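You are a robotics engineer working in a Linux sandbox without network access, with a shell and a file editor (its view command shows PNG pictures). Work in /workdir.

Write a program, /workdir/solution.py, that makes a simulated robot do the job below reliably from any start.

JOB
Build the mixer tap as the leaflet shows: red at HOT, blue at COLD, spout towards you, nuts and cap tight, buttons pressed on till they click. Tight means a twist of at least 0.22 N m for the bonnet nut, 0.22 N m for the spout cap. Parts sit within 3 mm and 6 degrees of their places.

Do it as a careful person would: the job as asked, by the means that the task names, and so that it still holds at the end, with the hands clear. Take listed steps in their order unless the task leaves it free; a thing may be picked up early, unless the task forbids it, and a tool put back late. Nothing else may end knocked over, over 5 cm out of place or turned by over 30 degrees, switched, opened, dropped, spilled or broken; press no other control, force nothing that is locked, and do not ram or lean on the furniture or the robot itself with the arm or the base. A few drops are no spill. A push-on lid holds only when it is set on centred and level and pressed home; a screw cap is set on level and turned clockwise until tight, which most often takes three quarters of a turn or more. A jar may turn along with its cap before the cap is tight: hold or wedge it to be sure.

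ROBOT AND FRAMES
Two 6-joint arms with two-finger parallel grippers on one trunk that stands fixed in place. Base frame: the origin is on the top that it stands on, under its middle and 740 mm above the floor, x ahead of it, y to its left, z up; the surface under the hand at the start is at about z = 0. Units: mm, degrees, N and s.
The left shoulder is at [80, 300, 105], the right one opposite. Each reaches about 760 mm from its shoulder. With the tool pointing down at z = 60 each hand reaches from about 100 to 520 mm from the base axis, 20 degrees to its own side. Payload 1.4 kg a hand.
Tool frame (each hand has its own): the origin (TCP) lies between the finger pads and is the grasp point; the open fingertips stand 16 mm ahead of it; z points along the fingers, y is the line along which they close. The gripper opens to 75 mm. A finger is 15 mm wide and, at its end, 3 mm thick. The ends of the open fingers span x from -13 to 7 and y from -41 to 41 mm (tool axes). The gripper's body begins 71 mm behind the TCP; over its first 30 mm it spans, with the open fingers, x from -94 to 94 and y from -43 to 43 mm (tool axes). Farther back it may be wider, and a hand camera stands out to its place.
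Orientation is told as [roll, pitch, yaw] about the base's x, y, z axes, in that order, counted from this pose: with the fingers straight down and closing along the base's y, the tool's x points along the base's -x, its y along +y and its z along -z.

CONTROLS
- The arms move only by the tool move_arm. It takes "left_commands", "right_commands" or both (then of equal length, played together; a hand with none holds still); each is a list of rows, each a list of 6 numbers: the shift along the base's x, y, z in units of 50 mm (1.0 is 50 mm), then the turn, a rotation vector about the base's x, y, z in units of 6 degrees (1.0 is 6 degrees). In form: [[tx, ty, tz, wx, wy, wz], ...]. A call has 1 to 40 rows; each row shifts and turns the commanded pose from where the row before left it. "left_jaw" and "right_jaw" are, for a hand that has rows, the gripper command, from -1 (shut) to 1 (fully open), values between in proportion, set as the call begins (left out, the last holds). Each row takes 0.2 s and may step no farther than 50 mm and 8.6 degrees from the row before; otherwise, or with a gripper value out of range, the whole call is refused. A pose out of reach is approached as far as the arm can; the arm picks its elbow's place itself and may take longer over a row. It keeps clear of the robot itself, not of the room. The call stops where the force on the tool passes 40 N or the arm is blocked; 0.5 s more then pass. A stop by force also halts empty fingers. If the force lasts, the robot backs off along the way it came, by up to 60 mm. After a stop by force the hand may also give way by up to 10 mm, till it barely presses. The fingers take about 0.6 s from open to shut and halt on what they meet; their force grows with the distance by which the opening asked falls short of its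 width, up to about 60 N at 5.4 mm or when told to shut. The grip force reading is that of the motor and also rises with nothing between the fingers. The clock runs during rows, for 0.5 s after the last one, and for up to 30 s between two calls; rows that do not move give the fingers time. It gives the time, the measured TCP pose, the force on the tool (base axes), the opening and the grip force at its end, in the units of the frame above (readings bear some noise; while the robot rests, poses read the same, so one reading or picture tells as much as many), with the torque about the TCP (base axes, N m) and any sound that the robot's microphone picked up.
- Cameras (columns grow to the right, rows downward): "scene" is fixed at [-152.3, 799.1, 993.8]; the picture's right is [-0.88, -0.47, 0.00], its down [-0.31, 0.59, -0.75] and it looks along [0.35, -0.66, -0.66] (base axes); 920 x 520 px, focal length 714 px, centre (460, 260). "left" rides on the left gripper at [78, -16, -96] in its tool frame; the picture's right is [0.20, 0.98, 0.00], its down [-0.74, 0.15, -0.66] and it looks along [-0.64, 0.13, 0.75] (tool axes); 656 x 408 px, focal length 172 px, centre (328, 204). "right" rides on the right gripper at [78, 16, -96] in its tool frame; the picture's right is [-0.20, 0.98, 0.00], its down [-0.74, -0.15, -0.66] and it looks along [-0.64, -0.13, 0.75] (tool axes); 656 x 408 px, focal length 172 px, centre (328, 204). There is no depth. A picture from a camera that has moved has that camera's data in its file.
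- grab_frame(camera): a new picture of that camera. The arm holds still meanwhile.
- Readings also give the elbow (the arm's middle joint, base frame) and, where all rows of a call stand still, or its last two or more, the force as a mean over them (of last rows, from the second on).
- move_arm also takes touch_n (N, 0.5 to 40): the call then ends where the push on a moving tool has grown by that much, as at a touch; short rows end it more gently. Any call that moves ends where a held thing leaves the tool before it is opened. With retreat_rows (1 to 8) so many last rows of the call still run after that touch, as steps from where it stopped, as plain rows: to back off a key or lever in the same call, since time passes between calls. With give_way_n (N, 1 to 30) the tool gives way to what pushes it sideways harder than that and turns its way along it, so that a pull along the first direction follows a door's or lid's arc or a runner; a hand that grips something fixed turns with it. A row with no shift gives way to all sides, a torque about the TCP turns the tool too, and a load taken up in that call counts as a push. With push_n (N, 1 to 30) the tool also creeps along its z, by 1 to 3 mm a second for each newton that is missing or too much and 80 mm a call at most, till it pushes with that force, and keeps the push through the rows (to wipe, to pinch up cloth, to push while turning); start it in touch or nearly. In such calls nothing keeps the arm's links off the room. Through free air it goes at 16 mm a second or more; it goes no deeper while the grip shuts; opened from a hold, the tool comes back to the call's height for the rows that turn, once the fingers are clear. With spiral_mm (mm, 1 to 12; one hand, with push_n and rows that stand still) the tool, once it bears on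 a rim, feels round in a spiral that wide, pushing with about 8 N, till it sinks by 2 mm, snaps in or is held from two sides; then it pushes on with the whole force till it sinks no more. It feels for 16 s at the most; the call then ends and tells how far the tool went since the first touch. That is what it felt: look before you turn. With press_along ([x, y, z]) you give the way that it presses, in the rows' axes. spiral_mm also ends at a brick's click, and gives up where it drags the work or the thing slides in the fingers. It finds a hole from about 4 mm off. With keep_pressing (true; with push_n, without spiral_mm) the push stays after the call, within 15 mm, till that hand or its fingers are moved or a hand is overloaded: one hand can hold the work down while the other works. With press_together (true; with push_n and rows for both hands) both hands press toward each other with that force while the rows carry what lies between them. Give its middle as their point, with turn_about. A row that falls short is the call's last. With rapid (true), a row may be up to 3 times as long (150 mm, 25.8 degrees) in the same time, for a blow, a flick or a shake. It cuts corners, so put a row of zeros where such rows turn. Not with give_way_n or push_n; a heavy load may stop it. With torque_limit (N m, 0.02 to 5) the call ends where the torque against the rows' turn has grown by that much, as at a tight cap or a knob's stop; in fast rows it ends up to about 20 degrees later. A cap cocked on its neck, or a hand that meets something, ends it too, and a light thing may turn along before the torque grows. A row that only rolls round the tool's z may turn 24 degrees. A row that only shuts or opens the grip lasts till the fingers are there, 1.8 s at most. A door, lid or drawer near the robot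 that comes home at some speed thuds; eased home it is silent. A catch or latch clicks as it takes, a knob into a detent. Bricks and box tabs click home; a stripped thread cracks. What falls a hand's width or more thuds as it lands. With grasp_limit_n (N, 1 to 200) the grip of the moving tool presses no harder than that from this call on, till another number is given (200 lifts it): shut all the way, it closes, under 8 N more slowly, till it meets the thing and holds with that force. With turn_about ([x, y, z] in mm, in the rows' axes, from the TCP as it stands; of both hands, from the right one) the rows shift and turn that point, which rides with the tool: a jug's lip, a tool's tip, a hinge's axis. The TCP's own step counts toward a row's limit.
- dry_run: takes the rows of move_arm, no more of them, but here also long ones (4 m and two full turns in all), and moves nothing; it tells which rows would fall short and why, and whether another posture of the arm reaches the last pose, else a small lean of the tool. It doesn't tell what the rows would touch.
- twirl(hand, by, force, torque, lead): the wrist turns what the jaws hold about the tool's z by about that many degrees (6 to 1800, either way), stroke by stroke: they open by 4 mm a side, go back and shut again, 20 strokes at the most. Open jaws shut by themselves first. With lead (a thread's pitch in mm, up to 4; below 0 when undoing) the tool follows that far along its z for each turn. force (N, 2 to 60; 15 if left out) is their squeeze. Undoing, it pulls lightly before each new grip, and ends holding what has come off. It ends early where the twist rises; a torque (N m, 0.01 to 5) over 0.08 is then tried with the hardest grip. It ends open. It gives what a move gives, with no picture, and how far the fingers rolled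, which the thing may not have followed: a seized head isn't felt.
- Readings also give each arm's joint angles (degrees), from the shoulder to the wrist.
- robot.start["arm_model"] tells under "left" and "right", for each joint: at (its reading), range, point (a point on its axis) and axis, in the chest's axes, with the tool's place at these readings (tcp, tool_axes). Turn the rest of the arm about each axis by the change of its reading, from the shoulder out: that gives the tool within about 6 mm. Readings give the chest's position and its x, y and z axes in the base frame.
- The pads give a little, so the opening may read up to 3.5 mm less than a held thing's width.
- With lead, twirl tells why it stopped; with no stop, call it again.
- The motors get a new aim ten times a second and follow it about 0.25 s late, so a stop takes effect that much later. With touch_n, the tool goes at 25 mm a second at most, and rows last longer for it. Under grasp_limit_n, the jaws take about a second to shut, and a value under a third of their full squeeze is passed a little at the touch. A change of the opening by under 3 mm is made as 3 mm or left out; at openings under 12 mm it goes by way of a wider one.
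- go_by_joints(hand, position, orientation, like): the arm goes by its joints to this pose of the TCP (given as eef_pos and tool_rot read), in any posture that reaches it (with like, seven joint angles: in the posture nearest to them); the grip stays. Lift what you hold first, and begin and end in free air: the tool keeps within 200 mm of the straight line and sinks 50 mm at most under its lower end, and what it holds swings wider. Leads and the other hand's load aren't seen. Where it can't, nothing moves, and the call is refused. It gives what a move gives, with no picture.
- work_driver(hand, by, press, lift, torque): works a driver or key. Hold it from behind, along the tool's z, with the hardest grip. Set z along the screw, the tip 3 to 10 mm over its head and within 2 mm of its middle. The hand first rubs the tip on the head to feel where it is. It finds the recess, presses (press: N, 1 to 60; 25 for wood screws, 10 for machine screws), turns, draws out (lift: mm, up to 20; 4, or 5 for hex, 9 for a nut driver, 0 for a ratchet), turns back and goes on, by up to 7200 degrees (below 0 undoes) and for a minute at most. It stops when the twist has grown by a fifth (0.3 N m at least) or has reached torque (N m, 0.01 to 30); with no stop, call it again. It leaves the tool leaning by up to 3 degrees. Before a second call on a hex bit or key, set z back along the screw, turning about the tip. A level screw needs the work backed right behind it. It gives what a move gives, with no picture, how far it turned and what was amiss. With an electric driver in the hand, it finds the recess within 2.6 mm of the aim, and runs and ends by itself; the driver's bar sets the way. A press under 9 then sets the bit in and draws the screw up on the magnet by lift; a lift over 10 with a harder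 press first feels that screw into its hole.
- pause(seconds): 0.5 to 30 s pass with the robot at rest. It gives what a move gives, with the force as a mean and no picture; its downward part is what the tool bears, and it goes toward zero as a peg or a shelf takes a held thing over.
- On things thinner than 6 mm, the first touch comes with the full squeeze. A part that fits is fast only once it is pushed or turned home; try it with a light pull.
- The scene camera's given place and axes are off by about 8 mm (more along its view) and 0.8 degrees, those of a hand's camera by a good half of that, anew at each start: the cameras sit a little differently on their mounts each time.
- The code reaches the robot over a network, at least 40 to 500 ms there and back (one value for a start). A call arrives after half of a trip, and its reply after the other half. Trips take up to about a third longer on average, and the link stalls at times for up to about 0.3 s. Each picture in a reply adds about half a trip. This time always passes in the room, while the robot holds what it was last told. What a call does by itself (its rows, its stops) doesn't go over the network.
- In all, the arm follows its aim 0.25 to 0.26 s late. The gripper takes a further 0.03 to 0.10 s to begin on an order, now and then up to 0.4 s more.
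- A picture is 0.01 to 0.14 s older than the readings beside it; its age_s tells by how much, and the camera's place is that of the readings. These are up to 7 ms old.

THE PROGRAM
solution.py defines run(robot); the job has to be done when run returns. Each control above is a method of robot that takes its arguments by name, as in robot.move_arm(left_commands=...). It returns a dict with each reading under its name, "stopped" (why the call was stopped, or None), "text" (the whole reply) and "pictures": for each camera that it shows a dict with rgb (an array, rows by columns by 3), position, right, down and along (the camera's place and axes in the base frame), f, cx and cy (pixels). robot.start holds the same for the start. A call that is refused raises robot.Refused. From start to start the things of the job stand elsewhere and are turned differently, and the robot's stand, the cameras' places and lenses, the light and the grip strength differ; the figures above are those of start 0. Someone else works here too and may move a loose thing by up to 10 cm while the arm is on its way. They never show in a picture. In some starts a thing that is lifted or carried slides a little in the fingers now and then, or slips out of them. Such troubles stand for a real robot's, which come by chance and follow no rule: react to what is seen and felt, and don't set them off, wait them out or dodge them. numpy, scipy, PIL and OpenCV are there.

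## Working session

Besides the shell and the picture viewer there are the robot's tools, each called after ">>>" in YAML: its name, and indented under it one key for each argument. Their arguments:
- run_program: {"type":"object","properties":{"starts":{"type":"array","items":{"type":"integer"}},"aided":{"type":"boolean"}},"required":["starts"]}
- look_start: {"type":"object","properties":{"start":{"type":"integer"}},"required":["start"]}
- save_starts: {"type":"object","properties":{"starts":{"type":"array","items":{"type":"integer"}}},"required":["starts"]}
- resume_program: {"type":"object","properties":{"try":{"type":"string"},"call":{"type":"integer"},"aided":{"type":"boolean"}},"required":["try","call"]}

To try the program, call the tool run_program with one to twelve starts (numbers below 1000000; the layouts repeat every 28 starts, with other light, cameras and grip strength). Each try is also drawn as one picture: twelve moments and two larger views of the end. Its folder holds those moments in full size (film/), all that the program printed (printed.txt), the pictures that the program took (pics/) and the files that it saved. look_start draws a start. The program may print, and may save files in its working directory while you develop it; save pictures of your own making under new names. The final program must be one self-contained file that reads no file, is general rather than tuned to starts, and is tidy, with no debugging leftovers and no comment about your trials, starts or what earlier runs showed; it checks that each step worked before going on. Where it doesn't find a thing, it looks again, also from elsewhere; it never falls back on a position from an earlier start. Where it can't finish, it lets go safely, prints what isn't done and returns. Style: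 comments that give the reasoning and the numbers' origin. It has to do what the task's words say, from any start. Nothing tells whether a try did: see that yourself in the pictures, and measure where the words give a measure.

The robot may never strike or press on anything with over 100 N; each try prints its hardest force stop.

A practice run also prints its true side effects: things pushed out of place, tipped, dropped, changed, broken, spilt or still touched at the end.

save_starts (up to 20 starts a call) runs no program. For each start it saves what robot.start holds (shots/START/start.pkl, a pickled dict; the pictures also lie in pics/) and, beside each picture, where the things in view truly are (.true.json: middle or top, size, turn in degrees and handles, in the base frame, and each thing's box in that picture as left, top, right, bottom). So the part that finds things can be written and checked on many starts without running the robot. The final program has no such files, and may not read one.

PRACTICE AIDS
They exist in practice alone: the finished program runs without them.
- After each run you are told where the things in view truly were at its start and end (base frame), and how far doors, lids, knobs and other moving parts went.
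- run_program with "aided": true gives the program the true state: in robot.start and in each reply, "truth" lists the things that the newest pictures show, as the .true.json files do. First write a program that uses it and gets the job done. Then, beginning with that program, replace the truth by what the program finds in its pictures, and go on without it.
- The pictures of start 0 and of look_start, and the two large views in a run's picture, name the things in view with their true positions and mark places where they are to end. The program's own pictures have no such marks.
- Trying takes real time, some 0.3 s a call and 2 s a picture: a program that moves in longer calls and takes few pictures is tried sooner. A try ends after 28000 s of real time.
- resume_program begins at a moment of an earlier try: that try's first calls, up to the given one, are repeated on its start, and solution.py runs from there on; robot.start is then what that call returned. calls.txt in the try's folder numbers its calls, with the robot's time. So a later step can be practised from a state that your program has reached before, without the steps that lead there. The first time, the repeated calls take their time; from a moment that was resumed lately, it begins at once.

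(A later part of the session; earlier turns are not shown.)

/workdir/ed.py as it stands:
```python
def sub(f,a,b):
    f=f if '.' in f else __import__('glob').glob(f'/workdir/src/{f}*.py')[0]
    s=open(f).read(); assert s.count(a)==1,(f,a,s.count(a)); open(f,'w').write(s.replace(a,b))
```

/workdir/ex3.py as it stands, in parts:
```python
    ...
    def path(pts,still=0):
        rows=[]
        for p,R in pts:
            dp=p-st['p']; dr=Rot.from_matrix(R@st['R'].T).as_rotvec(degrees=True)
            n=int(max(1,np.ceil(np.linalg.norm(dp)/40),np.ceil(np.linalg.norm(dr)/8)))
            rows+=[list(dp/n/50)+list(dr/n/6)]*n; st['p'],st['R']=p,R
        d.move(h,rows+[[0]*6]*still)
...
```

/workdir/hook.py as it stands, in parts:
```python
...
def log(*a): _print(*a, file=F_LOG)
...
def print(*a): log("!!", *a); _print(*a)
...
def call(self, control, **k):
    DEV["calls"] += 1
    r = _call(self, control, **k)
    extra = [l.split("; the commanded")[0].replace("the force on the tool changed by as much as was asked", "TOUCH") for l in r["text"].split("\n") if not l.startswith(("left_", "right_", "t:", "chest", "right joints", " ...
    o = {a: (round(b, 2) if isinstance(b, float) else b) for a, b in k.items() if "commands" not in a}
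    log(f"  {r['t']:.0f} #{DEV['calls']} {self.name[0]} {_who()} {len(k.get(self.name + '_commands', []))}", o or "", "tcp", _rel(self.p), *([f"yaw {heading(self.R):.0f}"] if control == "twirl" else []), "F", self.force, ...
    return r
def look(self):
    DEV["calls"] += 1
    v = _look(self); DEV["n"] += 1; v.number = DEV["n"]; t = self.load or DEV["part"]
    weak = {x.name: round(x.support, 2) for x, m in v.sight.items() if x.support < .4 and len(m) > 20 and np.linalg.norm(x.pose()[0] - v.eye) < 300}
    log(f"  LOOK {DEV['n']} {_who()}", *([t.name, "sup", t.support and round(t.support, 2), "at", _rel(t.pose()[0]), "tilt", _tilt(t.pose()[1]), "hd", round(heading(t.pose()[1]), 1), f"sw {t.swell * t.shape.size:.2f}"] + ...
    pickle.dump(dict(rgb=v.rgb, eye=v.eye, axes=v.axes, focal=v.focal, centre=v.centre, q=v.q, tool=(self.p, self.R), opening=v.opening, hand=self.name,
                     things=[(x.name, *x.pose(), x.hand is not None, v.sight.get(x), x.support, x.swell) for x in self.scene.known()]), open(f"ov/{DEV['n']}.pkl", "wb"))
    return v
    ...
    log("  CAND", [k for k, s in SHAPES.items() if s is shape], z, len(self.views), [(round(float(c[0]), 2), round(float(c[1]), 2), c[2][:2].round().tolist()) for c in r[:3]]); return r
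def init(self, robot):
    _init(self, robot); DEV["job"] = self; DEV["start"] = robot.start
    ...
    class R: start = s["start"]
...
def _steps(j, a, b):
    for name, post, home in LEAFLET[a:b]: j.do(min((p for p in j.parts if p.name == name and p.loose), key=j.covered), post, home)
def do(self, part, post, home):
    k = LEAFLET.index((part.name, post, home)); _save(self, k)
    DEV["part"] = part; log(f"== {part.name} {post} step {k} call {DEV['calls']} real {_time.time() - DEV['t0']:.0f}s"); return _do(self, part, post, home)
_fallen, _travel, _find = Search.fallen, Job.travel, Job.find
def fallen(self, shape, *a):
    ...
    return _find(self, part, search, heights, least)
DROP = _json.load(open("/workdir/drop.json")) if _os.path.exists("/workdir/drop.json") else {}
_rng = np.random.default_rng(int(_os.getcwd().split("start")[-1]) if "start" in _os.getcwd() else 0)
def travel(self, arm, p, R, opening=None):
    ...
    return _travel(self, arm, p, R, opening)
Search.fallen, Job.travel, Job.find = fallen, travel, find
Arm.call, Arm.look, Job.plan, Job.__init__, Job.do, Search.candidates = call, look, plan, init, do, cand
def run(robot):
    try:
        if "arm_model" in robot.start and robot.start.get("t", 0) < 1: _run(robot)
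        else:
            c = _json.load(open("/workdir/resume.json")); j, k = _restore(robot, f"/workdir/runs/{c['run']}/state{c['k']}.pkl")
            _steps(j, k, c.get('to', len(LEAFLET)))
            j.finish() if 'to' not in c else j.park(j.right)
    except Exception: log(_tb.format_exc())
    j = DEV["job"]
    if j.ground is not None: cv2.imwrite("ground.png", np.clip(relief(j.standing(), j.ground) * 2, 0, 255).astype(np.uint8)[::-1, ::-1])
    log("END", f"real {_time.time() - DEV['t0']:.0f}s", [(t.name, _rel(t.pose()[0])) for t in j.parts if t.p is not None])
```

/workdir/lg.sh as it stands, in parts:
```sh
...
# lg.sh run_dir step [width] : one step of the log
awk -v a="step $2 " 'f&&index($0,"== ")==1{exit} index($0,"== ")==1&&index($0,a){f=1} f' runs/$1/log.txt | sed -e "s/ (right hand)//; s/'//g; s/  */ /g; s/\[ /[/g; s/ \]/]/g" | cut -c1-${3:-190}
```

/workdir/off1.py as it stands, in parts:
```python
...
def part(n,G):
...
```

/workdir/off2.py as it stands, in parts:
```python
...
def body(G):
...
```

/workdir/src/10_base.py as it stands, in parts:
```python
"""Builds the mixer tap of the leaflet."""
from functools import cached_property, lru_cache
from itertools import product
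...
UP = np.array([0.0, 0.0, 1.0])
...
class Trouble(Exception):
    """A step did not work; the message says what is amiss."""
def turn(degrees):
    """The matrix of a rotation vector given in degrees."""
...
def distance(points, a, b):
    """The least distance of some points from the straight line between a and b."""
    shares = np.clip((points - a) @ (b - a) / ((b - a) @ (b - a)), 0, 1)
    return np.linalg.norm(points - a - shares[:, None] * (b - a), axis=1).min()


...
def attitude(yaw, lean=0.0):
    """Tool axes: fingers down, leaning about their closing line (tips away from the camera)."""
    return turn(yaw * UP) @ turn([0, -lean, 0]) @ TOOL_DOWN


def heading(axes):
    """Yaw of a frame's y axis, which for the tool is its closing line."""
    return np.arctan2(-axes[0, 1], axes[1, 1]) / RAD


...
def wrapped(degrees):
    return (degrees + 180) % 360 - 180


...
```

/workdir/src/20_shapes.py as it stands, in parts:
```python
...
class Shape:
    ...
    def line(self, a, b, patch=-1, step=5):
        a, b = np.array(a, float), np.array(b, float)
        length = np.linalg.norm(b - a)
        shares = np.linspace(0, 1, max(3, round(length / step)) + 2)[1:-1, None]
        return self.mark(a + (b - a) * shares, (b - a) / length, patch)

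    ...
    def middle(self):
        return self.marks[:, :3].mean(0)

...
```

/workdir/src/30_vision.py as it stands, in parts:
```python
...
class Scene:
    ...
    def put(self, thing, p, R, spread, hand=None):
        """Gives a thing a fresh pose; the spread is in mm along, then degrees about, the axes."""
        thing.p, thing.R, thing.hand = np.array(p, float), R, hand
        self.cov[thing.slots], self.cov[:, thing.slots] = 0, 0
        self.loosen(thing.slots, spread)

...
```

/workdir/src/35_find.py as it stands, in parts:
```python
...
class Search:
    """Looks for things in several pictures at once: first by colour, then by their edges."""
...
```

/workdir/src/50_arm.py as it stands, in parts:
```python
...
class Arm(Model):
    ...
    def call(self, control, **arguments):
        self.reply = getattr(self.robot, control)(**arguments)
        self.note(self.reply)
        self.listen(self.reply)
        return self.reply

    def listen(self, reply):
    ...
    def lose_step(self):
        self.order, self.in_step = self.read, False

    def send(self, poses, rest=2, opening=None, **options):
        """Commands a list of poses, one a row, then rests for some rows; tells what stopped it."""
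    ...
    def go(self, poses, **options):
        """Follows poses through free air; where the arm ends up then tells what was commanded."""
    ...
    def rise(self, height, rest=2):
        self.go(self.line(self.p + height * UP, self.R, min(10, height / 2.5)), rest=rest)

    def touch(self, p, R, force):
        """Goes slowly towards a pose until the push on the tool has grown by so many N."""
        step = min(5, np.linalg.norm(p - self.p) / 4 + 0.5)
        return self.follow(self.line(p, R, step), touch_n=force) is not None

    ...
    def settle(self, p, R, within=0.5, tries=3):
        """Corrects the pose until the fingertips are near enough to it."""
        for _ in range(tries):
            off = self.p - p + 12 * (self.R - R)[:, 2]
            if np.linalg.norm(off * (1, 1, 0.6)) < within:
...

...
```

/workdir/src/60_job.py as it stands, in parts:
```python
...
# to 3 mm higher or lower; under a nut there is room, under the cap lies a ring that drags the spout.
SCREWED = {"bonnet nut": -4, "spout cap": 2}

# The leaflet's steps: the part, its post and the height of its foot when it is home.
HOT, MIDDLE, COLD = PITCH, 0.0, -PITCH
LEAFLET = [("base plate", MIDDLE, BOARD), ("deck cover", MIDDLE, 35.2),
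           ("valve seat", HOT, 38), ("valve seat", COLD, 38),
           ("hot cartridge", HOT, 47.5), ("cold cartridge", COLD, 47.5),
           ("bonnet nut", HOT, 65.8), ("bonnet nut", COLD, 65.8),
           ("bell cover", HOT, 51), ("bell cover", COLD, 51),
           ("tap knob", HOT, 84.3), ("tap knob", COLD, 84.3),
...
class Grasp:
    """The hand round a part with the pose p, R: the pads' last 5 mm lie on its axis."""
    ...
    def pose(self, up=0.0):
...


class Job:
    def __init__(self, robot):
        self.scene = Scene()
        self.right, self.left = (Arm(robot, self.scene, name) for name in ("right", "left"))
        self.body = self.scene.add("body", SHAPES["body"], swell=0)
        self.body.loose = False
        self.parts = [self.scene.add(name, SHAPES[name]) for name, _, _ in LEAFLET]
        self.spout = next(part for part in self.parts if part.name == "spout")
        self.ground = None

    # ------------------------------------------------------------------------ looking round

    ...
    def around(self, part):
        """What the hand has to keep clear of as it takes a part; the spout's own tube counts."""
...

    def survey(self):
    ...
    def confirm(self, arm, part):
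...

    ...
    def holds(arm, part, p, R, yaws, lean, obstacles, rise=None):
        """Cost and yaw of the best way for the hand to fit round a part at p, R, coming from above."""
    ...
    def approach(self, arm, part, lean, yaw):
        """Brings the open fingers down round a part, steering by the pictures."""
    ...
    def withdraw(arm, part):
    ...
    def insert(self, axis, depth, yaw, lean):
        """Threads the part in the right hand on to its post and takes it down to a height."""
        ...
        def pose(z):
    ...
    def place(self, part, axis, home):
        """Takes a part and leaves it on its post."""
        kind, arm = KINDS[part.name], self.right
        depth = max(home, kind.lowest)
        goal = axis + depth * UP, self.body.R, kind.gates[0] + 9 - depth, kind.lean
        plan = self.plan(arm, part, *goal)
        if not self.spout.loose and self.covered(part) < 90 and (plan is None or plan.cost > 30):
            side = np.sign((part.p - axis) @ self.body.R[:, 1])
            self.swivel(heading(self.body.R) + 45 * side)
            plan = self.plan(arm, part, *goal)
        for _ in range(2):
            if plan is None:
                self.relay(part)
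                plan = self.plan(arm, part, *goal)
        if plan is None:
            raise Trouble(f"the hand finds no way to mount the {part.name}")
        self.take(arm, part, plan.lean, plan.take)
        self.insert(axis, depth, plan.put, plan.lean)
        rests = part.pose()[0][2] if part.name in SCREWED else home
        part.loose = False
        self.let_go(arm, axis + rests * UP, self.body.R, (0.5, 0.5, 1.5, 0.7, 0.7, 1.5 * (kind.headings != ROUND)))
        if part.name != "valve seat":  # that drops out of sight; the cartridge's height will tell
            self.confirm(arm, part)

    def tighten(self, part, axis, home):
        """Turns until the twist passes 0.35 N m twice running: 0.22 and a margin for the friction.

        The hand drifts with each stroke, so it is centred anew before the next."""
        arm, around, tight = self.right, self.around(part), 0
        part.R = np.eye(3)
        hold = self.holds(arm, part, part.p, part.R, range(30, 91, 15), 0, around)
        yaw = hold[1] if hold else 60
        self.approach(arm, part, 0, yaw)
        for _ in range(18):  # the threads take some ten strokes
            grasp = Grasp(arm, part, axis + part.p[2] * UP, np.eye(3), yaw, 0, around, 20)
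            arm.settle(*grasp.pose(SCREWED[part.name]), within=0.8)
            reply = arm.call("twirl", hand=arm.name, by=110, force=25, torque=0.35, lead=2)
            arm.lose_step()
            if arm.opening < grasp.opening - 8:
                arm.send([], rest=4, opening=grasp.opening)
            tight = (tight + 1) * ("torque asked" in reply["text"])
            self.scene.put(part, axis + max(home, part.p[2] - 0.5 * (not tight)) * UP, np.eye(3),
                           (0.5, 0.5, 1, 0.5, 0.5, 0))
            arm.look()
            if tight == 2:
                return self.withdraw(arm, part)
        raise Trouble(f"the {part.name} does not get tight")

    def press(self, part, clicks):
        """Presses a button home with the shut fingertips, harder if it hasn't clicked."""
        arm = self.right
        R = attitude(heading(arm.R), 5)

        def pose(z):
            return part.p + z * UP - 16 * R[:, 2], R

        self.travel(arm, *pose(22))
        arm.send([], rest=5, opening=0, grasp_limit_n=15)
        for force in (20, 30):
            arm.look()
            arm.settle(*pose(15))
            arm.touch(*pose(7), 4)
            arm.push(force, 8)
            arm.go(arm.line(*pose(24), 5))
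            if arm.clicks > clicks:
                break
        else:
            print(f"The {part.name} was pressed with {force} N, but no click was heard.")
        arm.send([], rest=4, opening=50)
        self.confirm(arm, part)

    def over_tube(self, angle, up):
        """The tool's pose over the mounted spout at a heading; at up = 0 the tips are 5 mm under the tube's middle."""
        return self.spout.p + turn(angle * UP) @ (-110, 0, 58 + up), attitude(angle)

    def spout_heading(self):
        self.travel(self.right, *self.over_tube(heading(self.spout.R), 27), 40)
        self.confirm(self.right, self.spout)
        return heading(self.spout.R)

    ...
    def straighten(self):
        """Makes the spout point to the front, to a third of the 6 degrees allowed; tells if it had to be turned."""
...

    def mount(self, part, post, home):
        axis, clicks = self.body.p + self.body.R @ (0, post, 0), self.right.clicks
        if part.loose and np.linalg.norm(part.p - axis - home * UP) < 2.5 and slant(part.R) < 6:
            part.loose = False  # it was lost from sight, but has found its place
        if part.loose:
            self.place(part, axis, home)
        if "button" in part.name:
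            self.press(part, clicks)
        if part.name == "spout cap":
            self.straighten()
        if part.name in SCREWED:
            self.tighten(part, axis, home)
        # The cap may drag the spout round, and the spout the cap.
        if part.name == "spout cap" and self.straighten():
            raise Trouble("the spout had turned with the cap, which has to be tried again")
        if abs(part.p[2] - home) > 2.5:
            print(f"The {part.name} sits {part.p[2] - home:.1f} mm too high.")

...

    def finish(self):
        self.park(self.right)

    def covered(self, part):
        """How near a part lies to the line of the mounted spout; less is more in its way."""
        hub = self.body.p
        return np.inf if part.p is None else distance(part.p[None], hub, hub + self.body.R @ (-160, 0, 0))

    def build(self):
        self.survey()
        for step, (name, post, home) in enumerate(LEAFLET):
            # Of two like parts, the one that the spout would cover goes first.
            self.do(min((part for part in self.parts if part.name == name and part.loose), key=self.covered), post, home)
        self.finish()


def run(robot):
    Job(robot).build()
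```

```bash
cd /workdir; cp -r src src_v3; cat > /tmp/e1.py <<'EOF'
import sys; sys.path.insert(0,'/workdir')
from ed import sub
s=open('/workdir/src/60_job.py').read()
a=s.index('    def tighten(self'); b=s.index('    def press(self')
s=s[:a]+'''    def stroke(self, part, axis, yaw, by, **options):
        """Turns a threaded part with one stroke of the wrist; the hand drifts with each, so it
        is centred first. Tells whether the twist stopped it."""
        arm = self.right
        grasp = Grasp(arm, part, axis + part.p[2] * UP, np.eye(3), yaw, 0, self.around(part), 20)
        arm.settle(*grasp.pose(SCREWED[part.name]), within=0.8)
        reply = arm.call("twirl", hand=arm.name, by=by, lead=np.sign(by) * THREAD, **options)
        arm.lose_step()
        if arm.opening < grasp.opening - 8:
            arm.send([], rest=4, opening=grasp.opening)
        return "torque asked" in reply["text"]

    def tighten(self, part, axis, home):
        """Turns until the twist passes 0.35 N m twice running: 0.22 and a margin for the friction."""
        arm, tight = self.right, 0
        part.R = np.eye(3)
        hold = self.holds(arm, part, part.p, part.R, range(30, 91, 15), 0, self.around(part))
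        yaw = hold[1] if hold else 60
        self.approach(arm, part, 0, yaw)
        for _ in range(18):  # the threads take some ten strokes
            tight = (tight + 1) * self.stroke(part, axis, yaw, 110, force=25, torque=0.35)
            self.scene.put(part, axis + max(home, part.p[2] - 0.5 * (not tight)) * UP, np.eye(3),
                           (0.5, 0.5, 1, 0.5, 0.5, 0))
            arm.look()
            if tight == 2:
                return self.withdraw(arm, part)
        raise Trouble(f"the {part.name} does not get tight")

    def slacken(self, part, axis):
        part.R = np.eye(3)
        self.approach(self.right, part, 0, -50)
        self.stroke(part, axis, -50, -110, force=60)
        self.withdraw(self.right, part)

'''+s[b:]
a=s.index('    def spout_heading(self'); b=s.index('    def mount(self')
s=s[:a]+'''    def spout_angle(self):
        """Looks along the mounted spout: degrees by which it is turned anticlockwise from the front."""
        self.travel(self.right, *self.over_tube(self.spout_turn(), 27), 40)
        self.confirm(self.right, self.spout)
        return self.spout_turn()

    def spout_turn(self):
        return wrapped(heading(self.spout.R) - heading(self.body.R))

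    def swivel(self, goal, within):
        """Turns the mounted spout to an angle, its tube loosely between the fingers."""
        arm, spout = self.right, self.spout
        for lag in (0.7, 1.5, 2.5, 2.5):  # the fingers' play, and more if the soft arm falls short
            begin = self.spout_angle()
            if abs(begin - goal) < within:
                return
            end = goal + lag * np.sign(goal - begin)
            arm.settle(*self.over_tube(begin, 27), within=2)
            arm.go(arm.line(*self.over_tube(begin, 0), 8))
            arm.send([], rest=5, opening=19.5)
            arm.go([self.over_tube(angle, 0) for angle in np.linspace(begin, end, int(abs(end - begin) / 3) + 3)[1:]])
            arm.settle(*self.over_tube(end, 0))
            spout.R = turn((goal - begin) * UP) @ spout.R
            arm.send([], rest=4, opening=40)
            arm.rise(27)
        raise Trouble("the spout does not turn")

    def clamp_spout(self, cap, axis, home):
        """Tightens the cap. That drags the spout clockwise by about 2 degrees and then locks it,
        so the spout is set off the other way first."""
        ahead = 1.5
        for _ in range(3):
            self.swivel(ahead, within=1.7)
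            self.tighten(cap, axis, home)
            angle = self.spout_angle()
            if abs(angle) < 4.3:  # 6 are allowed, and the pictures tell it to one
                return
            self.slacken(cap, axis)
            ahead = np.clip(ahead - angle / 3, 0, 4)
        self.tighten(cap, axis, home)
        print(f"The spout may be {angle:.0f} degrees off the front.")

'''+s[b:]
open('/workdir/src/60_job.py','w').write(s)
sub('60','''        if part.name == "spout cap":
            self.straighten()
        if part.name in SCREWED:
            self.tighten(part, axis, home)
        # The cap may drag the spout round, and the spout the cap.
        if part.name == "spout cap" and self.straighten():
            raise Trouble("the spout had turned with the cap, which has to be tried again")
''','''        if part.name == "bonnet nut":
            self.tighten(part, axis, home)
        if part.name == "spout cap":
            self.clamp_spout(part, axis, home)
''')
sub('60','''        """The tool's pose over the mounted spout at a heading; at up = 0 the tips are 5 mm under the tube's middle."""
        return self.spout.p + turn(angle * UP) @ (-110, 0, 58 + up), attitude(angle)''','''        """The tool's pose over the spout at an angle; at up = 0 the tips are 5 mm under the tube's middle."""
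        yaw = heading(self.body.R) + angle
        return self.spout.p + turn(yaw * UP) @ (-110, 0, 58 + up), attitude(yaw)''')
sub('60','''            side = np.sign((part.p - axis) @ self.body.R[:, 1])
            self.swivel(heading(self.body.R) + 45 * side)''','''            self.swivel(45 * np.sign((part.p - axis) @ self.body.R[:, 1]), within=6)''')
sub('60','''SCREWED = {"bonnet nut": -4, "spout cap": 2}
''','''SCREWED = {"bonnet nut": -4, "spout cap": 2}
THREAD = 2  # mm a turn
''')
EOF
python3 /tmp/e1.py; python3 - <<'EOF'
s=open('/workdir/hook.py').read()
s=s.replace("""            _steps(j, k, c.get('to', len(LEAFLET)))
""","""            exec(c.get('before', ''), globals(), dict(j=j))
            _steps(j, k, c.get('to', len(LEAFLET)))
            exec(c.get('after', ''), globals(), dict(j=j))
""")
s=s.replace("Search.fallen, Job.travel","""_sa = Job.spout_angle
def spout_angle(self):
    r = _sa(self); log("  SPOUT", round(r, 1)); return r
Job.spout_angle = spout_angle
Search.fallen, Job.travel""",1) if False else s.replace("Search.fallen, Job.travel, Job.find = fallen, travel, find\n","""Search.fallen, Job.travel, Job.find = fallen, travel, find
_sa = Job.spout_angle
def spout_angle(self):
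    r = _sa(self); log("  SPOUT", round(r, 1)); return r
Job.spout_angle = spout_angle
""")
open('/workdir/hook.py','w').write(s)
import json
json.dump(dict(run='014_start38',k=18,before="j.swivel(45,6); j.swivel(-45,6); j.swivel(1.5,1.7)",after="c=j.parts[-1]; ax=j.body.p; j.slacken(c,ax); j.swivel(-8,1.7); j.clamp_spout(c,ax,99)"),open('/workdir/resume.json','w'))
EOF
export OMP_NUM_THREADS=1; python3 build.py hook.py; python3 smoke.py 014_start38 18
```

```text
== spout cap 0.0 step 18 call 713 real 0s
  PLAN right spout cap [ 158.8 -316.4   -0.4] [  9.7   0.  310.   15. ]
```

>>> resume_program:
  try: "014_start38"
  call: 713

```text
start 38: the program ran to its end; ended at 1930 s after 163 calls; force stops 0; side effects: none; picture: runs/016_start38/film.png
truly, at the start (base frame, mm): base plate middle [347.0, 117.0, 17.0], turned 1.0 degrees; deck cover middle [263.0, 27.0, 8.0], turned -1.0 degrees; valve seat middle [130.0, -118.0, 5.0], turned -118.0 degrees; hot cartridge middle [214.0, 240.0, 39.0], turned -118.0 degrees; bell cover middle [440.0, -231.0, 17.0], turned -89.0 degrees; tap knob middle [380.0, 211.0, 12.0], turned -110.0 degrees; bearing ring middle [167.0, -227.0, 4.0], turned -91.0 degrees; valve seat middle [185.0, -132.0, 5.0], turned -63.0 degrees; cold cartridge middle [303.0, 194.0, 39.0], turned -118.0 degrees; bell cover middle [433.0, -307.0, 17.0], turned -89.0 degrees; tap knob middle [548.0, 161.0, 12.0], turned -124.0 degrees; bearing ring middle [240.0, -393.0, 4.0], turned -94.0 degrees; diverter middle [259.0, 217.0, 21.0], turned -118.0 degrees; spout middle [396.0, -429.0, 40.0], turned -84.0 degrees; bonnet nut middle [424.0, -77.0, 7.0], turned -63.0 degrees; hot button middle [231.0, -132.0, 6.0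], turned -69.0 degrees
truly, at the end (base frame, mm): base plate middle [323.0, -189.0, 33.0], turned 90.0 degrees; deck cover middle [323.0, -191.0, 43.0], turned 90.0 degrees; bell cover middle [323.0, -90.0, 68.0], turned -149.0 degrees; tap knob middle [323.0, -90.0, 96.0], turned -95.0 degrees; bearing ring middle [323.0, -190.0, 55.0], turned -87.0 degrees; bell cover middle [322.0, -289.0, 68.0], turned -29.0 degrees; tap knob middle [323.0, -290.0, 96.0], turned 115.0 degrees; bearing ring middle [324.0, -190.0, 95.0], turned -65.0 degrees; spout middle [251.0, -190.0, 91.0], turned -90.0 degrees; hot button middle [323.0, -90.0, 114.0], turned -114.0 degrees; cold button middle [323.0, -290.0, 114.0], turned -175.0 degrees; spout cap middle [323.0, -190.0, 110.0], turned -48.0 degrees; buffer middle [278.0, 310.0, 21.0], turned 0.0 degrees; fridge door middle [328.0, 560.0, 46.0], turned -90.0 degrees; wooden stand middle [400.0, -430.0, 17.0], turned -85.0 degrees; drilled block middle [260.0, 217.0, 8.0], turned -118.0 degrees
```

```bash
cd /workdir; grep -E "SPOUT|!!|Trace|Error|twirl|by:|'by'" runs/016_start38/log.txt | sed -e "s/ (right hand)//; s/'//g; s/  */ /g" | cut -c1-200; grep -E "swivel" runs/016_start38/log.txt | sed -e "s/ (right hand)//; s/'//g; s/  */ /g" | cut -c1-140 | head -50
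```

```text
 SPOUT 0.2
 SPOUT 45.2
 SPOUT 45.0
 SPOUT -45.2
 SPOUT -45.4
 SPOUT 0.5
 SPOUT 0.2
 1580 #776 r tighten/stroke 0 {hand: right, by: 110, lead: 2, force: 25, torque: 0.35} tcp [ 1. 0.8 125.6] yaw -50 F [-0.2 0.1 -0.8] w 60.8 g 0.1 fingers rolled: 110.0 strokes: 2
 1599 #780 r tighten/stroke 0 {hand: right, by: 110, lead: 2, force: 25, torque: 0.35} tcp [ 2.4 1.7 126.1] yaw -49 F [ 0.6 -0.2 0.3] w 60.8 g 0.1 fingers rolled: 110.0 strokes: 2
 1616 #784 r tighten/stroke 0 {hand: right, by: 110, lead: 2, force: 25, torque: 0.35} tcp [ 2.6 2. 124.9] yaw -49 F [2.2 0.9 0.9] w 60.8 g 0.1 fingers rolled: 110.0 strokes: 2
 1632 #787 r tighten/stroke 0 {hand: right, by: 110, lead: 2, force: 25, torque: 0.35} tcp [ 1.1 1.6 122.7] yaw -49 F [-0.4 0.2 -0.8] w 60.8 g 0.0 fingers rolled: 110.0 strokes: 2
 1651 #792 r tighten/stroke 0 {hand: right, by: 110, lead: 2, force: 25, torque: 0.35} tcp [ 1.9 0.8 123.3] yaw -49 F [ 0.3 0.3 -0.3] w 60.5 g 0.0 fingers rolled: 110.0 strokes: 2
 1670 #797 r tighten/stroke 0 {hand: right, by: 110, lead: 2, force: 25, torque: 0.35} tcp [ 1.2 0.3 122.7] yaw -49 F [-0.1 0.8 -0.4] w 61.2 g 0.0 fingers rolled: 110.0 strokes: 2
 1688 #801 r tighten/stroke 0 {hand: right, by: 110, lead: 2, force: 25, torque: 0.35} tcp [ 1.1 2.1 122.5] yaw -49 F [ 0.9 0.8 -0.3] w 60.8 g 0.1 fingers rolled: 110.0 strokes: 2
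 1705 #805 r tighten/stroke 0 {hand: right, by: 110, lead: 2, force: 25, torque: 0.35} tcp [ 1.1 2. 121.7] yaw -49 F [1. 0.8 0.8] w 60.8 g 0.0 fingers rolled: 110.0 strokes: 2
 1723 #809 r tighten/stroke 0 {hand: right, by: 110, lead: 2, force: 25, torque: 0.35} tcp [ 2.6 0.1 122.1] yaw -49 F [0.1 1.2 0.3] w 60.8 g 0.0 fingers rolled: 110.0 strokes: 2
 1741 #813 r tighten/stroke 0 {hand: right, by: 110, lead: 2, force: 25, torque: 0.35} tcp [ 2.3 2.1 121.1] yaw -49 F [1.1 0.5 0.7] w 60.8 g 0.0 fingers rolled: 110.0 strokes: 2
 1767 #818 r tighten/stroke 0 {hand: right, by: 110, lead: 2, force: 25, torque: 0.35} tcp [ 0.6 1.4 119.1] yaw 30 F [-1.7 -1. -0.7] w 61.6 g 0.2 fingers rolled: 24.0 strokes: 2 stopped: the twist at 
 1787 #823 r tighten/stroke 0 {hand: right, by: 110, lead: 2, force: 25, torque: 0.35} tcp [ 0.2 -0.7 119. ] yaw 52 F [1.6 0. 0.5] w 60.5 g 0.1 fingers rolled: 4.0 strokes: 2 stopped: the twist at the
 SPOUT -2.4
 1823 #835 r slacken/stroke 0 {hand: right, by: -110, lead: -2, force: 60} tcp [ -0.4 2. 119.9] yaw 60 F [ 0.6 -0.5 -0.8] w 60.8 g 0.1 fingers rolled: -110.0 strokes: 3
 SPOUT -1.3
 SPOUT -8.2
 SPOUT -8.4
 SPOUT 1.7
 1882 #865 r tighten/stroke 0 {hand: right, by: 110, lead: 2, force: 25, torque: 0.35} tcp [ 1.9 1.5 121. ] yaw -19 F [1.8 0.7 0.7] w 61.2 g 0.1 fingers rolled: 110.0 strokes: 2
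 1905 #869 r tighten/stroke 0 {hand: right, by: 110, lead: 2, force: 25, torque: 0.35} tcp [ 0.4 0.7 119.3] yaw 82 F [ 0.4 -0.3 -0.2] w 60.8 g 0.1 fingers rolled: 0.0 strokes: 2 stopped: the twist at 
 1920 #871 r tighten/stroke 0 {hand: right, by: 110, lead: 2, force: 25, torque: 0.35} tcp [ 0.3 -1.4 117.3] yaw 76 F [1.9 1.3 0.6] w 61.2 g 0.2 fingers rolled: 0.0 strokes: 2 stopped: the twist at th
 SPOUT 0.3
 1466 #716 r <module>/swivel 6 tcp [-109.9 0.1 118.3] F [ 1. -0.1 0.3] w 40.0 g 0.1
 1468 #717 r <module>/swivel 5 {right_jaw: -0.48} tcp [-109.6 -0.2 118.2] F [-1.1 -0.8 -1.1] w 19.1 g 0.0
 1472 #718 r <module>/swivel 19 tcp [-77.1 -77.9 119.5] F [-0.8 -0.2 -0.2] w 19.1 g 0.3
 1474 #719 r swivel/settle 3 tcp [-76.9 -77.6 119.1] F [-1.5 0.5 -0.7] w 19.1 g 0.3
 1475 #720 r swivel/settle 3 tcp [-76.9 -78. 119.1] F [-0.2 0.4 0.1] w 19.1 g 0.2
 1477 #721 r swivel/settle 3 tcp [-77. -77.8 119. ] F [-0.4 -0.1 0. ] w 19.1 g 0.4
 1478 #722 r <module>/swivel 4 {right_jaw: 0.07} tcp [-76.7 -78.5 119.1] F [-1. -0.5 -0.4] w 40.3 g 0.0
 1480 #723 r <module>/swivel 5 tcp [-76.2 -79.1 145.9] F [-1. -0.5 -1.2] w 40.3 g 0.1
 1488 #728 r <module>/swivel 6 tcp [-77.2 -77.1 118. ] F [ 1.1 -0.1 0. ] w 40.3 g 0.0
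 1490 #729 r <module>/swivel 5 {right_jaw: -0.48} tcp [-77.5 -77.1 118.1] F [ 0.3 -0.7 1. ] w 19.4 g 0.0
 1498 #730 r <module>/swivel 34 tcp [-78.3 76.5 118.6] F [-1.2 -1. -0.3] w 19.4 g 0.8
 1499 #731 r swivel/settle 3 tcp [-78. 77.3 118.8] F [ 0.3 -0.5 0.8] w 19.4 g 0.1
 1501 #732 r swivel/settle 3 tcp [-77.4 77.4 118.7] F [-0.2 -1. 1.2] w 19.4 g 0.0
 1502 #733 r swivel/settle 3 tcp [-77.1 78.3 118.6] F [-0.9 -0.7 0.5] w 19.4 g 0.2
 1504 #734 r <module>/swivel 4 {right_jaw: 0.07} tcp [-75.4 80. 118.6] F [ 1.4 -0.7 0. ] w 40.3 g 0.1
 1506 #735 r <module>/swivel 5 tcp [-74.4 80.9 146.2] F [-0.7 0.2 -0.6] w 40.3 g 0.0
 1513 #740 r <module>/swivel 6 tcp [-76.8 79.3 118.1] F [0.3 0.2 0.6] w 40.3 g 0.0
 1516 #741 r <module>/swivel 5 {right_jaw: -0.48} tcp [-76.5 78.9 116.9] F [-1.2 -0.1 1. ] w 19.4 g 0.1
 1520 #742 r <module>/swivel 19 tcp [-109.4 -2.6 117.4] F [1.4 0.4 0.9] w 19.4 g 0.2
 1522 #743 r swivel/settle 3 tcp [-109.4 -3.1 118. ] F [1.5 0.1 0.5] w 19.4 g 0.2
 1523 #744 r swivel/settle 3 tcp [-110.3 -3.6 118.1] F [1.2 1.3 0.6] w 19.4 g 0.4
 1525 #745 r <module>/swivel 4 {right_jaw: 0.07} tcp [-110. -4.2 117.9] F [-0.9 -0.7 0.8] w 40.3 g 0.1
 1527 #746 r <module>/swivel 5 tcp [-111.2 -4.7 145.1] F [-0.8 -0.8 0.1] w 40.3 g 0.0
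 1830 #839 r swivel/settle 3 tcp [-108.7 3.6 145.6] F [-0.6 -1.1 0.2] w 40.0 g 0.0
 1832 #840 r <module>/swivel 6 tcp [-109.7 4.2 117.6] F [0.1 0.6 0.6] w 40.0 g 0.0
 1835 #841 r <module>/swivel 5 {right_jaw: -0.48} tcp [-110.4 3.8 117.7] F [1.3 0.5 0.6] w 19.1 g 0.0
 1837 #842 r <module>/swivel 6 tcp [-109.2 16.4 118. ] F [-1.4 -0.9 -0.1] w 19.1 g 0.0
 1838 #843 r swivel/settle 3 tcp [-108.6 16.6 118.1] F [0.3 0.4 0. ] w 19.1 g 0.0
 1840 #844 r <module>/swivel 4 {right_jaw: 0.07} tcp [-107.6 17.4 118. ] F [1.7 0.1 1.3] w 40.0 g 0.1
 1842 #845 r <module>/swivel 5 tcp [-107.1 17. 145.3] F [-0.9 -0.1 -1. ] w 40.0 g 0.0
 1849 #850 r clamp_spout/swivel 6 tcp [-107.9 16.2 117.1] F [0.9 0.4 0.1] w 40.0 g 0.0
 1852 #851 r clamp_spout/swivel 5 {right_jaw: -0.48} tcp [-107.7 16.3 117.1] F [ 0.8 -0.1 1.2] w 19.4 g 0.2
 1854 #852 r clamp_spout/swivel 7 tcp [-108.7 -1.5 117.8] F [0.5 0.2 0. ] w 19.4 g 0.3
 1856 #853 r swivel/settle 3 tcp [-109.3 -3.1 117.9] F [ 0. 1.6 -0.1] w 19.4 g 0.1
 1857 #854 r swivel/settle 3 tcp [-109.8 -3.5 118.1] F [-0.7 -0.5 -0.5] w 19.4 g 0.6
 1859 #855 r clamp_spout/swivel 4 {right_jaw: 0.07} tcp [-109.9 -3.7 118.3] F [0.7 1.1 0.6] w 40.3 g 0.1
 1860 #856 r clamp_spout/swivel 5 tcp [-111.1 -3.8 146.2] F [-0.1 0.6 -0.7] w 40.3 g 0.0
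```

```bash
cd /workdir; cat > /tmp/e2.py <<'EOF'
import sys; sys.path.insert(0,'/workdir')
from ed import sub
s=open('/workdir/src/60_job.py').read()
a=s.index('    def finish(self')
s=s[:a]+'''    def covered(self, part):
        """How near a part lies to the line of the mounted spout; less is more in its way."""
        hub = self.body.p
        return np.inf if part.p is None else distance(part.p[None], hub, hub + self.body.R @ (-160, 0, 0))

    def build(self):
        self.survey()
        while self.steps:
            name, post, home = self.steps[0]
            # Of two like parts, the one that the spout would cover goes first.
            self.do(min((part for part in self.parts if part.name == name and part.loose), key=self.covered), post, home)
            self.steps.pop(0)

    def lower(self, arm):
        """Leaves a part on whatever is under it, if it could not be set down properly."""
        if arm.load:
            arm.touch(arm.p * (1, 1, 0), arm.R, 5)
            arm.load = None
            arm.send([], rest=4, opening=min(75, arm.opening + 12))
            arm.rise(40)

    def finish(self):
        """Empties the hands and takes them clear, as far as that goes."""
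        for action in (self.recover, partial(self.lower, self.right), partial(self.lower, self.left),
                       partial(self.park, self.right), partial(self.park, self.left)):
            try:
                action()
            except Trouble as trouble:
                print(f"Trouble: {trouble}.")


def run(robot):
    job = Job(robot)
    try:
        job.build()
    except Exception as trouble:  # whatever it is, the hands still have to let go
        print(f"Giving up: {trouble}.")
    job.finish()
    if job.steps:
        print("Not done:", ", ".join(name for name, _, _ in job.steps) + ".")
    else:
        print("The tap is built.")
'''
open('/workdir/src/60_job.py','w').write(s)
sub('60','''        self.ground = None

''','''        self.steps = list(LEAFLET)  # those that are still to do
        self.ground = None

''')
sub('10','import cached_property, lru_cache','import cached_property, lru_cache, partial')
sub('50','''        self.reply = getattr(self.robot, control)(**arguments)
''','''        try:
            self.reply = getattr(self.robot, control)(**arguments)
        except self.robot.Refused as refusal:
            raise Trouble(f"{control} was refused ({refusal})") from refusal
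''')
sub('hook.py','''def init(self, robot):''','''_build = Job.build
def build(self):
    try: return _build(self)
    except Exception: log(_tb.format_exc()); raise
Job.build = build
def init(self, robot):''')
EOF
python3 /tmp/e2.py; export OMP_NUM_THREADS=1; python3 build.py hook.py; python3 smoke.py 009_start3 | tail -8; ls drop.json
```

```text
  PLAN right spout [ 458.4 -382.7    7.9] [14.5  0.  20.  20. ]
== bearing ring 0.0 step 17 call 693 real 61s
  PLAN right bearing ring [ 222.7 -314.6    0. ] [ 11.9   0.  275.   10. ]
== spout cap 0.0 step 18 call 719 real 62s
  PLAN right spout cap [ 138.7 -391.9   -0. ] [10.9  0.  10.  10. ]
!! The tap is built.
END real 63s [('base plate', array([-0. ,  0. , 30.6])), ('deck cover', array([-0. ,  0. , 35.2])), ('valve seat', array([   0., -100.,   38.])), ('valve seat', array([ -
The tap is built.
ls: cannot access 'drop.json': No such file or directory
```

>>> run_program:
  starts: [62,65,67,70,45,46,47,48,49,50,51,52]

```text
start 62: the simulator could not run this start; take another

start 65: the simulator could not run this start; take another

start 67: the program ran to its end; ended at 1956 s after 910 calls; force stops 0; side effects: none; picture: runs/017_start67/film.png
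truly, at the start (base frame, mm): base plate middle [343.0, 113.0, 17.0], turned 0.0 degrees; deck cover middle [296.0, 31.0, 8.0], turned -1.0 degrees; valve seat middle [180.0, -110.0, 5.0], turned -114.0 degrees; hot cartridge middle [155.0, 186.0, 39.0], turned -90.0 degrees; bell cover middle [465.0, -224.0, 17.0], turned -90.0 degrees; tap knob middle [334.0, 227.0, 12.0], turned -94.0 degrees; bearing ring middle [176.0, -228.0, 4.0], turned -108.0 degrees; valve seat middle [222.0, -58.0, 5.0], turned -65.0 degrees; cold cartridge middle [255.0, 186.0, 39.0], turned -90.0 degrees; bell cover middle [415.0, -325.0, 17.0], turned -85.0 degrees; tap knob middle [590.0, 175.0, 12.0], turned -71.0 degrees; bearing ring middle [232.0, -390.0, 4.0], turned -118.0 degrees; diverter middle [205.0, 186.0, 21.0], turned -90.0 degrees; spout middle [389.0, -435.0, 40.0], turned -91.0 degrees; bonnet nut middle [469.0, -58.0, 7.0], turned -80.0 degrees; hot button middle [241.0, -108.0, 6.0], turned -101.0 degrees
truly, at the end (base frame, mm): base plate middle [323.0, -190.0, 33.0], turned 90.0 degrees; deck cover middle [323.0, -191.0, 43.0], turned 90.0 degrees; bell cover middle [323.0, -90.0, 68.0], turned -55.0 degrees; tap knob middle [323.0, -90.0, 96.0], turned -108.0 degrees; bearing ring middle [323.0, -191.0, 55.0], turned -94.0 degrees; bell cover middle [322.0, -290.0, 68.0], turned -100.0 degrees; tap knob middle [323.0, -290.0, 96.0], turned 179.0 degrees; bearing ring middle [324.0, -191.0, 95.0], turned -89.0 degrees; spout middle [251.0, -186.0, 91.0], turned -93.0 degrees; hot button middle [323.0, -90.0, 114.0], turned -140.0 degrees; cold button middle [323.0, -290.0, 114.0], turned -156.0 degrees; spout cap middle [323.0, -190.0, 110.0], turned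 -156.0 degrees; buffer middle [278.0, 310.0, 21.0], turned 0.0 degrees; fridge door middle [328.0, 560.0, 46.0], turned -90.0 degrees; wooden stand middle [392.0, -436.0, 17.0], turned -91.0 degrees; oil tin middle [398.0, 308.0, 11.0], turned -90.0 degrees
Trouble: the right hand was stopped on its way (out of reach).
Trouble: the spout cap slipped out of the fingers.
Trouble: the right hand was stopped on its way (out of reach).
Trouble: the right hand was stopped on its way (out of reach).
Trouble: the right hand was stopped on its way (out of reach).
Trouble: the right hand was stopped on its way (out of reach).
Trouble: the right hand was stopped on its way (out of reach).
The tap is built.

start 70: the simulator could not run this start; take another

start 45: the program ran to its end; ended at 1946 s after 819 calls; force stops 0; side effects: none; picture: runs/017_start45/film.png
truly, at the start (base frame, mm): base plate middle [343.0, 113.0, 17.0], turned 0.0 degrees; deck cover middle [306.0, 36.0, 8.0], turned 1.0 degrees; valve seat middle [155.0, -153.0, 5.0], turned -88.0 degrees; hot cartridge middle [236.0, 181.0, 39.0], turned -80.0 degrees; bell cover middle [450.0, -234.0, 17.0], turned -81.0 degrees; tap knob middle [402.0, 212.0, 12.0], turned -86.0 degrees; bearing ring middle [171.0, -206.0, 4.0], turned -108.0 degrees; valve seat middle [248.0, -104.0, 5.0], turned -75.0 degrees; cold cartridge middle [334.0, 198.0, 39.0], turned -80.0 degrees; bell cover middle [438.0, -310.0, 17.0], turned -90.0 degrees; tap knob middle [533.0, 173.0, 12.0], turned -69.0 degrees; bearing ring middle [234.0, -322.0, 4.0], turned -88.0 degrees; diverter middle [285.0, 190.0, 21.0], turned -80.0 degrees; spout middle [394.0, -407.0, 40.0], turned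 -72.0 degrees; bonnet nut middle [427.0, -69.0, 7.0], turned -99.0 degrees; hot button middle [251.0, -256.0, 6.0], turned -82.0 degrees
truly, at the end (base frame, mm): base plate middle [323.0, -190.0, 33.0], turned 90.0 degrees; deck cover middle [323.0, -191.0, 43.0], turned 90.0 degrees; bell cover middle [322.0, -90.0, 68.0], turned 50.0 degrees; tap knob middle [323.0, -90.0, 96.0], turned -82.0 degrees; bearing ring middle [323.0, -190.0, 55.0], turned -104.0 degrees; bell cover middle [322.0, -290.0, 68.0], turned -90.0 degrees; tap knob middle [323.0, -290.0, 96.0], turned -175.0 degrees; bearing ring middle [323.0, -190.0, 95.0], turned -14.0 degrees; diverter middle [323.0, -190.0, 95.0], turned -97.0 degrees; spout middle [251.0, -186.0, 91.0], turned -93.0 degrees; hot button middle [323.0, -90.0, 114.0], turned -127.0 degrees; cold button middle [323.0, -290.0, 114.0], turned -114.0 degrees; spout cap middle [323.0, -190.0, 110.0], turned -49.0 degrees; buffer middle [278.0, 310.0, 21.0], turned 0.0 degrees; wooden stand middle [396.0, -407.0, 17.0], turned -72.0 degrees; fridge door middle [328.0, 560.0, 46.0], turned -90.0 degrees
Trouble: the valve seat slipped out of the fingers.
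Trouble: the fingers did not close on the valve seat.
The tap is built.

start 46: the simulator could not run this start; take another

start 47: the program ran to its end; ended at 1811 s after 837 calls; force stops 0; side effects: none; picture: runs/017_start47/film.png
truly, at the start (base frame, mm): base plate middle [340.0, 116.0, 17.0], turned -1.0 degrees; deck cover middle [319.0, 20.0, 8.0], turned 2.0 degrees; valve seat middle [174.0, -176.0, 5.0], turned -68.0 degrees; bell cover middle [421.0, -239.0, 17.0], turned -90.0 degrees; tap knob middle [391.0, 228.0, 12.0], turned -78.0 degrees; bearing ring middle [173.0, -247.0, 4.0], turned -83.0 degrees; valve seat middle [204.0, -117.0, 5.0], turned -118.0 degrees; cold cartridge middle [266.0, 233.0, 39.0], turned -69.0 degrees; bell cover middle [421.0, -330.0, 17.0], turned -98.0 degrees; tap knob middle [546.0, 199.0, 12.0], turned -107.0 degrees; bearing ring middle [213.0, -350.0, 4.0], turned -112.0 degrees; spout middle [466.0, -412.0, 40.0], turned -84.0 degrees; bonnet nut middle [417.0, -80.0, 7.0], turned -71.0 degrees; hot button middle [250.0, -138.0, 6.0], turned -81.0 degrees; bonnet nut middle [423.0, -155.0, 7.0], turned -86.0 degrees; cold button middle [225.0, -205.0, 6.0], turned -97.0 degrees
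truly, at the end (base frame, mm): base plate middle [323.0, -190.0, 33.0], turned 90.0 degrees; deck cover middle [323.0, -191.0, 43.0], turned 90.0 degrees; bell cover middle [322.0, -90.0, 68.0], turned -60.0 degrees; tap knob middle [323.0, -90.0, 96.0], turned 23.0 degrees; bearing ring middle [323.0, -190.0, 55.0], turned -53.0 degrees; bell cover middle [322.0, -290.0, 68.0], turned -107.0 degrees; tap knob middle [322.0, -290.0, 96.0], turned 142.0 degrees; bearing ring middle [323.0, -190.0, 95.0], turned -76.0 degrees; diverter middle [323.0, -190.0, 95.0], turned -75.0 degrees; spout middle [251.0, -189.0, 91.0], turned -91.0 degrees; hot button middle [323.0, -90.0, 114.0], turned -114.0 degrees; cold button middle [323.0, -290.0, 114.0], turned -156.0 degrees; spout cap middle [323.0, -190.0, 110.0], turned -65.0 degrees; buffer middle [278.0, 310.0, 21.0], turned 0.0 degrees; fridge door middle [328.0, 560.0, 46.0], turned -90.0 degrees; drilled block middle [220.0, 215.0, 8.0], turned -68.0 degrees
The tap is built.

start 48: the program ran to its end; ended at 1796 s after 855 calls; force stops 0; side effects: none; picture: runs/017_start48/film.png
truly, at the start (base frame, mm): base plate middle [329.0, 115.0, 17.0], turned -1.0 degrees; deck cover middle [309.0, 32.0, 8.0], turned 0.0 degrees; valve seat middle [163.0, -133.0, 5.0], turned -51.0 degrees; hot cartridge middle [141.0, 241.0, 39.0], turned -113.0 degrees; bell cover middle [441.0, -236.0, 17.0], turned -82.0 degrees; tap knob middle [351.0, 218.0, 12.0], turned -74.0 degrees; bearing ring middle [242.0, -271.0, 4.0], turned -88.0 degrees; valve seat middle [208.0, -71.0, 5.0], turned -61.0 degrees; cold cartridge middle [233.0, 203.0, 39.0], turned -113.0 degrees; bell cover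 middle [438.0, -310.0, 17.0], turned -90.0 degrees; tap knob middle [516.0, 161.0, 12.0], turned -61.0 degrees; bearing ring middle [239.0, -361.0, 4.0], turned -93.0 degrees; diverter middle [187.0, 222.0, 21.0], turned -113.0 degrees; spout middle [411.0, -378.0, 40.0], turned -91.0 degrees; bonnet nut middle [409.0, -59.0, 7.0], turned -89.0 degrees; hot button middle [179.0, -202.0, 6.0], turned -73.0 degrees
truly, at the end (base frame, mm): base plate middle [323.0, -190.0, 33.0], turned 90.0 degrees; deck cover middle [323.0, -191.0, 43.0], turned 90.0 degrees; bell cover middle [322.0, -91.0, 68.0], turned -52.0 degrees; tap knob middle [323.0, -290.0, 96.0], turned -169.0 degrees; bearing ring middle [323.0, -190.0, 55.0], turned 172.0 degrees; bell cover middle [322.0, -289.0, 68.0], turned -90.0 degrees; tap knob middle [322.0, -90.0, 96.0], turned -111.0 degrees; bearing ring middle [324.0, -191.0, 95.0], turned -66.0 degrees; diverter middle [323.0, -190.0, 95.0], turned -148.0 degrees; spout middle [251.0, -187.0, 91.0], turned -93.0 degrees; hot button middle [323.0, -90.0, 114.0], turned -27.0 degrees; cold button middle [323.0, -290.0, 114.0], turned -161.0 degrees; spout cap middle [323.0, -190.0, 110.0], turned -37.0 degrees; buffer middle [278.0, 310.0, 21.0], turned 0.0 degrees; fridge door middle [328.0, 560.0, 46.0], turned -90.0 degrees; wooden stand middle [417.0, -379.0, 17.0], turned -91.0 degrees
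Trouble: the cold button is not where it was.
Trouble: the left hand was stopped on its way (out of reach).
The tap is built.

start 49: the program ran to its end; ended at 1822 s after 983 calls; force stops 0; side effects: none; picture: runs/017_start49/film.png
truly, at the start (base frame, mm): base plate middle [330.0, 126.0, 17.0], turned 2.0 degrees; deck cover middle [344.0, 26.0, 8.0], turned 7.0 degrees; valve seat middle [112.0, -157.0, 5.0], turned -114.0 degrees; hot cartridge middle [212.0, 205.0, 39.0], turned -88.0 degrees; bell cover middle [459.0, -220.0, 17.0], turned -95.0 degrees; tap knob middle [399.0, 210.0, 12.0], turned -104.0 degrees; bearing ring middle [163.0, -238.0, 4.0], turned -107.0 degrees; valve seat middle [236.0, -101.0, 5.0], turned -110.0 degrees; cold cartridge middle [312.0, 210.0, 39.0], turned -88.0 degrees; bell cover middle [421.0, -310.0, 17.0], turned -96.0 degrees; tap knob middle [535.0, 198.0, 12.0], turned -94.0 degrees; bearing ring middle [216.0, -362.0, 4.0], turned -103.0 degrees; diverter middle [262.0, 207.0, 21.0], turned -88.0 degrees; spout middle [397.0, -403.0, 40.0], turned -94.0 degrees; bonnet nut middle [442.0, -72.0, 7.0], turned -79.0 degrees; hot button middle [178.0, -179.0, 6.0], turned -101.0 degrees
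truly, at the end (base frame, mm): base plate middle [323.0, -190.0, 33.0], turned 90.0 degrees; deck cover middle [323.0, -190.0, 43.0], turned 90.0 degrees; bell cover middle [323.0, -91.0, 68.0], turned -155.0 degrees; tap knob middle [323.0, -90.0, 96.0], turned -135.0 degrees; bearing ring middle [163.0, -238.0, 4.0], turned -107.0 degrees; bell cover middle [323.0, -290.0, 68.0], turned -68.0 degrees; tap knob middle [323.0, -290.0, 96.0], turned 161.0 degrees; bearing ring middle [216.0, -362.0, 4.0], turned -103.0 degrees; diverter middle [244.0, -10.0, 8.0], turned 150.0 degrees; spout middle [397.0, -403.0, 40.0], turned -94.0 degrees; hot button middle [323.0, -90.0, 114.0], turned -112.0 degrees; cold button middle [323.0, -290.0, 114.0], turned 177.0 degrees; spout cap middle [175.0, -427.0, 11.0], turned -105.0 degrees; buffer middle [278.0, 310.0, 21.0], turned 0.0 degrees; wooden stand middle [397.0, -403.0, 17.0], turned -94.0 degrees; fridge door middle [328.0, 560.0, 46.0], turned -90.0 degrees
Trouble: the bell cover is not where it was.
Trouble: the bell cover is not where it was.
Trouble: the tap knob slipped out of the fingers.
Trouble: the diverter slipped out of the fingers.
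Trouble: the hand finds no way to mount the diverter.
Trouble: the hand finds no way to mount the diverter.
Trouble: the hand finds no way to mount the diverter.
Trouble: the hand finds no way to mount the diverter.
Trouble: the hand finds no way to mount the diverter.
Trouble: the hand finds no way to mount the diverter.
Trouble: the hand finds no way to mount the diverter.
Trouble: the hand finds no way to mount the diverter.
Trouble: the hand finds no way to mount the diverter.
Giving up: the diverter could not be mounted.
Not done: diverter, bearing ring, spout, bearing ring, spout cap.

start 50: the simulator could not run this start; take another

start 51: the simulator could not run this start; take another

start 52: the program ran to its end; ended at 2231 s after 856 calls; force stops 0; side effects: none; picture: runs/017_start52/film.png
truly, at the start (base frame, mm): base plate middle [337.0, 113.0, 17.0], turned 1.0 degrees; deck cover middle [336.0, 35.0, 8.0], turned 2.0 degrees; valve seat middle [170.0, -160.0, 5.0], turned -77.0 degrees; hot cartridge middle [193.0, 194.0, 39.0], turned -66.0 degrees; bell cover middle [442.0, -220.0, 17.0], turned -82.0 degrees; tap knob middle [367.0, 194.0, 12.0], turned -108.0 degrees; bearing ring middle [163.0, -230.0, 4.0], turned -70.0 degrees; valve seat middle [222.0, -56.0, 5.0], turned -125.0 degrees; bell cover middle [424.0, -307.0, 17.0], turned -78.0 degrees; tap knob middle [518.0, 161.0, 12.0], turned -64.0 degrees; bearing ring middle [244.0, -332.0, 4.0], turned -83.0 degrees; diverter middle [239.0, 215.0, 21.0], turned -66.0 degrees; spout middle [438.0, -403.0, 40.0], turned -94.0 degrees; bonnet nut middle [416.0, -40.0, 7.0], turned -95.0 degrees; hot button middle [227.0, -99.0, 6.0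], turned -116.0 degrees; bonnet nut middle [437.0, -124.0, 7.0], turned -88.0 degrees
truly, at the end (base frame, mm): base plate middle [323.0, -190.0, 33.0], turned 90.0 degrees; deck cover middle [323.0, -190.0, 43.0], turned 90.0 degrees; bell cover middle [322.0, -90.0, 68.0], turned -108.0 degrees; tap knob middle [323.0, -90.0, 96.0], turned -94.0 degrees; bearing ring middle [323.0, -190.0, 55.0], turned -52.0 degrees; bell cover middle [323.0, -290.0, 68.0], turned -129.0 degrees; tap knob middle [322.0, -290.0, 96.0], turned -162.0 degrees; bearing ring middle [324.0, -190.0, 95.0], turned 5.0 degrees; diverter middle [323.0, -190.0, 95.0], turned -76.0 degrees; spout middle [251.0, -187.0, 91.0], turned -93.0 degrees; hot button middle [323.0, -90.0, 114.0], turned -147.0 degrees; cold button middle [323.0, -290.0, 114.0], turned -30.0 degrees; spout cap middle [323.0, -190.0, 110.0], turned -102.0 degrees; buffer middle [278.0, 310.0, 21.0], turned 0.0 degrees; fridge door middle [328.0, 560.0, 46.0], turned -90.0 degrees; drilled block middle [241.0, 215.0, 8.0], turned -65.0 degrees
Trouble: the cold button is not where it was.
Trouble: the bonnet nut slipped out of the fingers.
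The tap is built.
```

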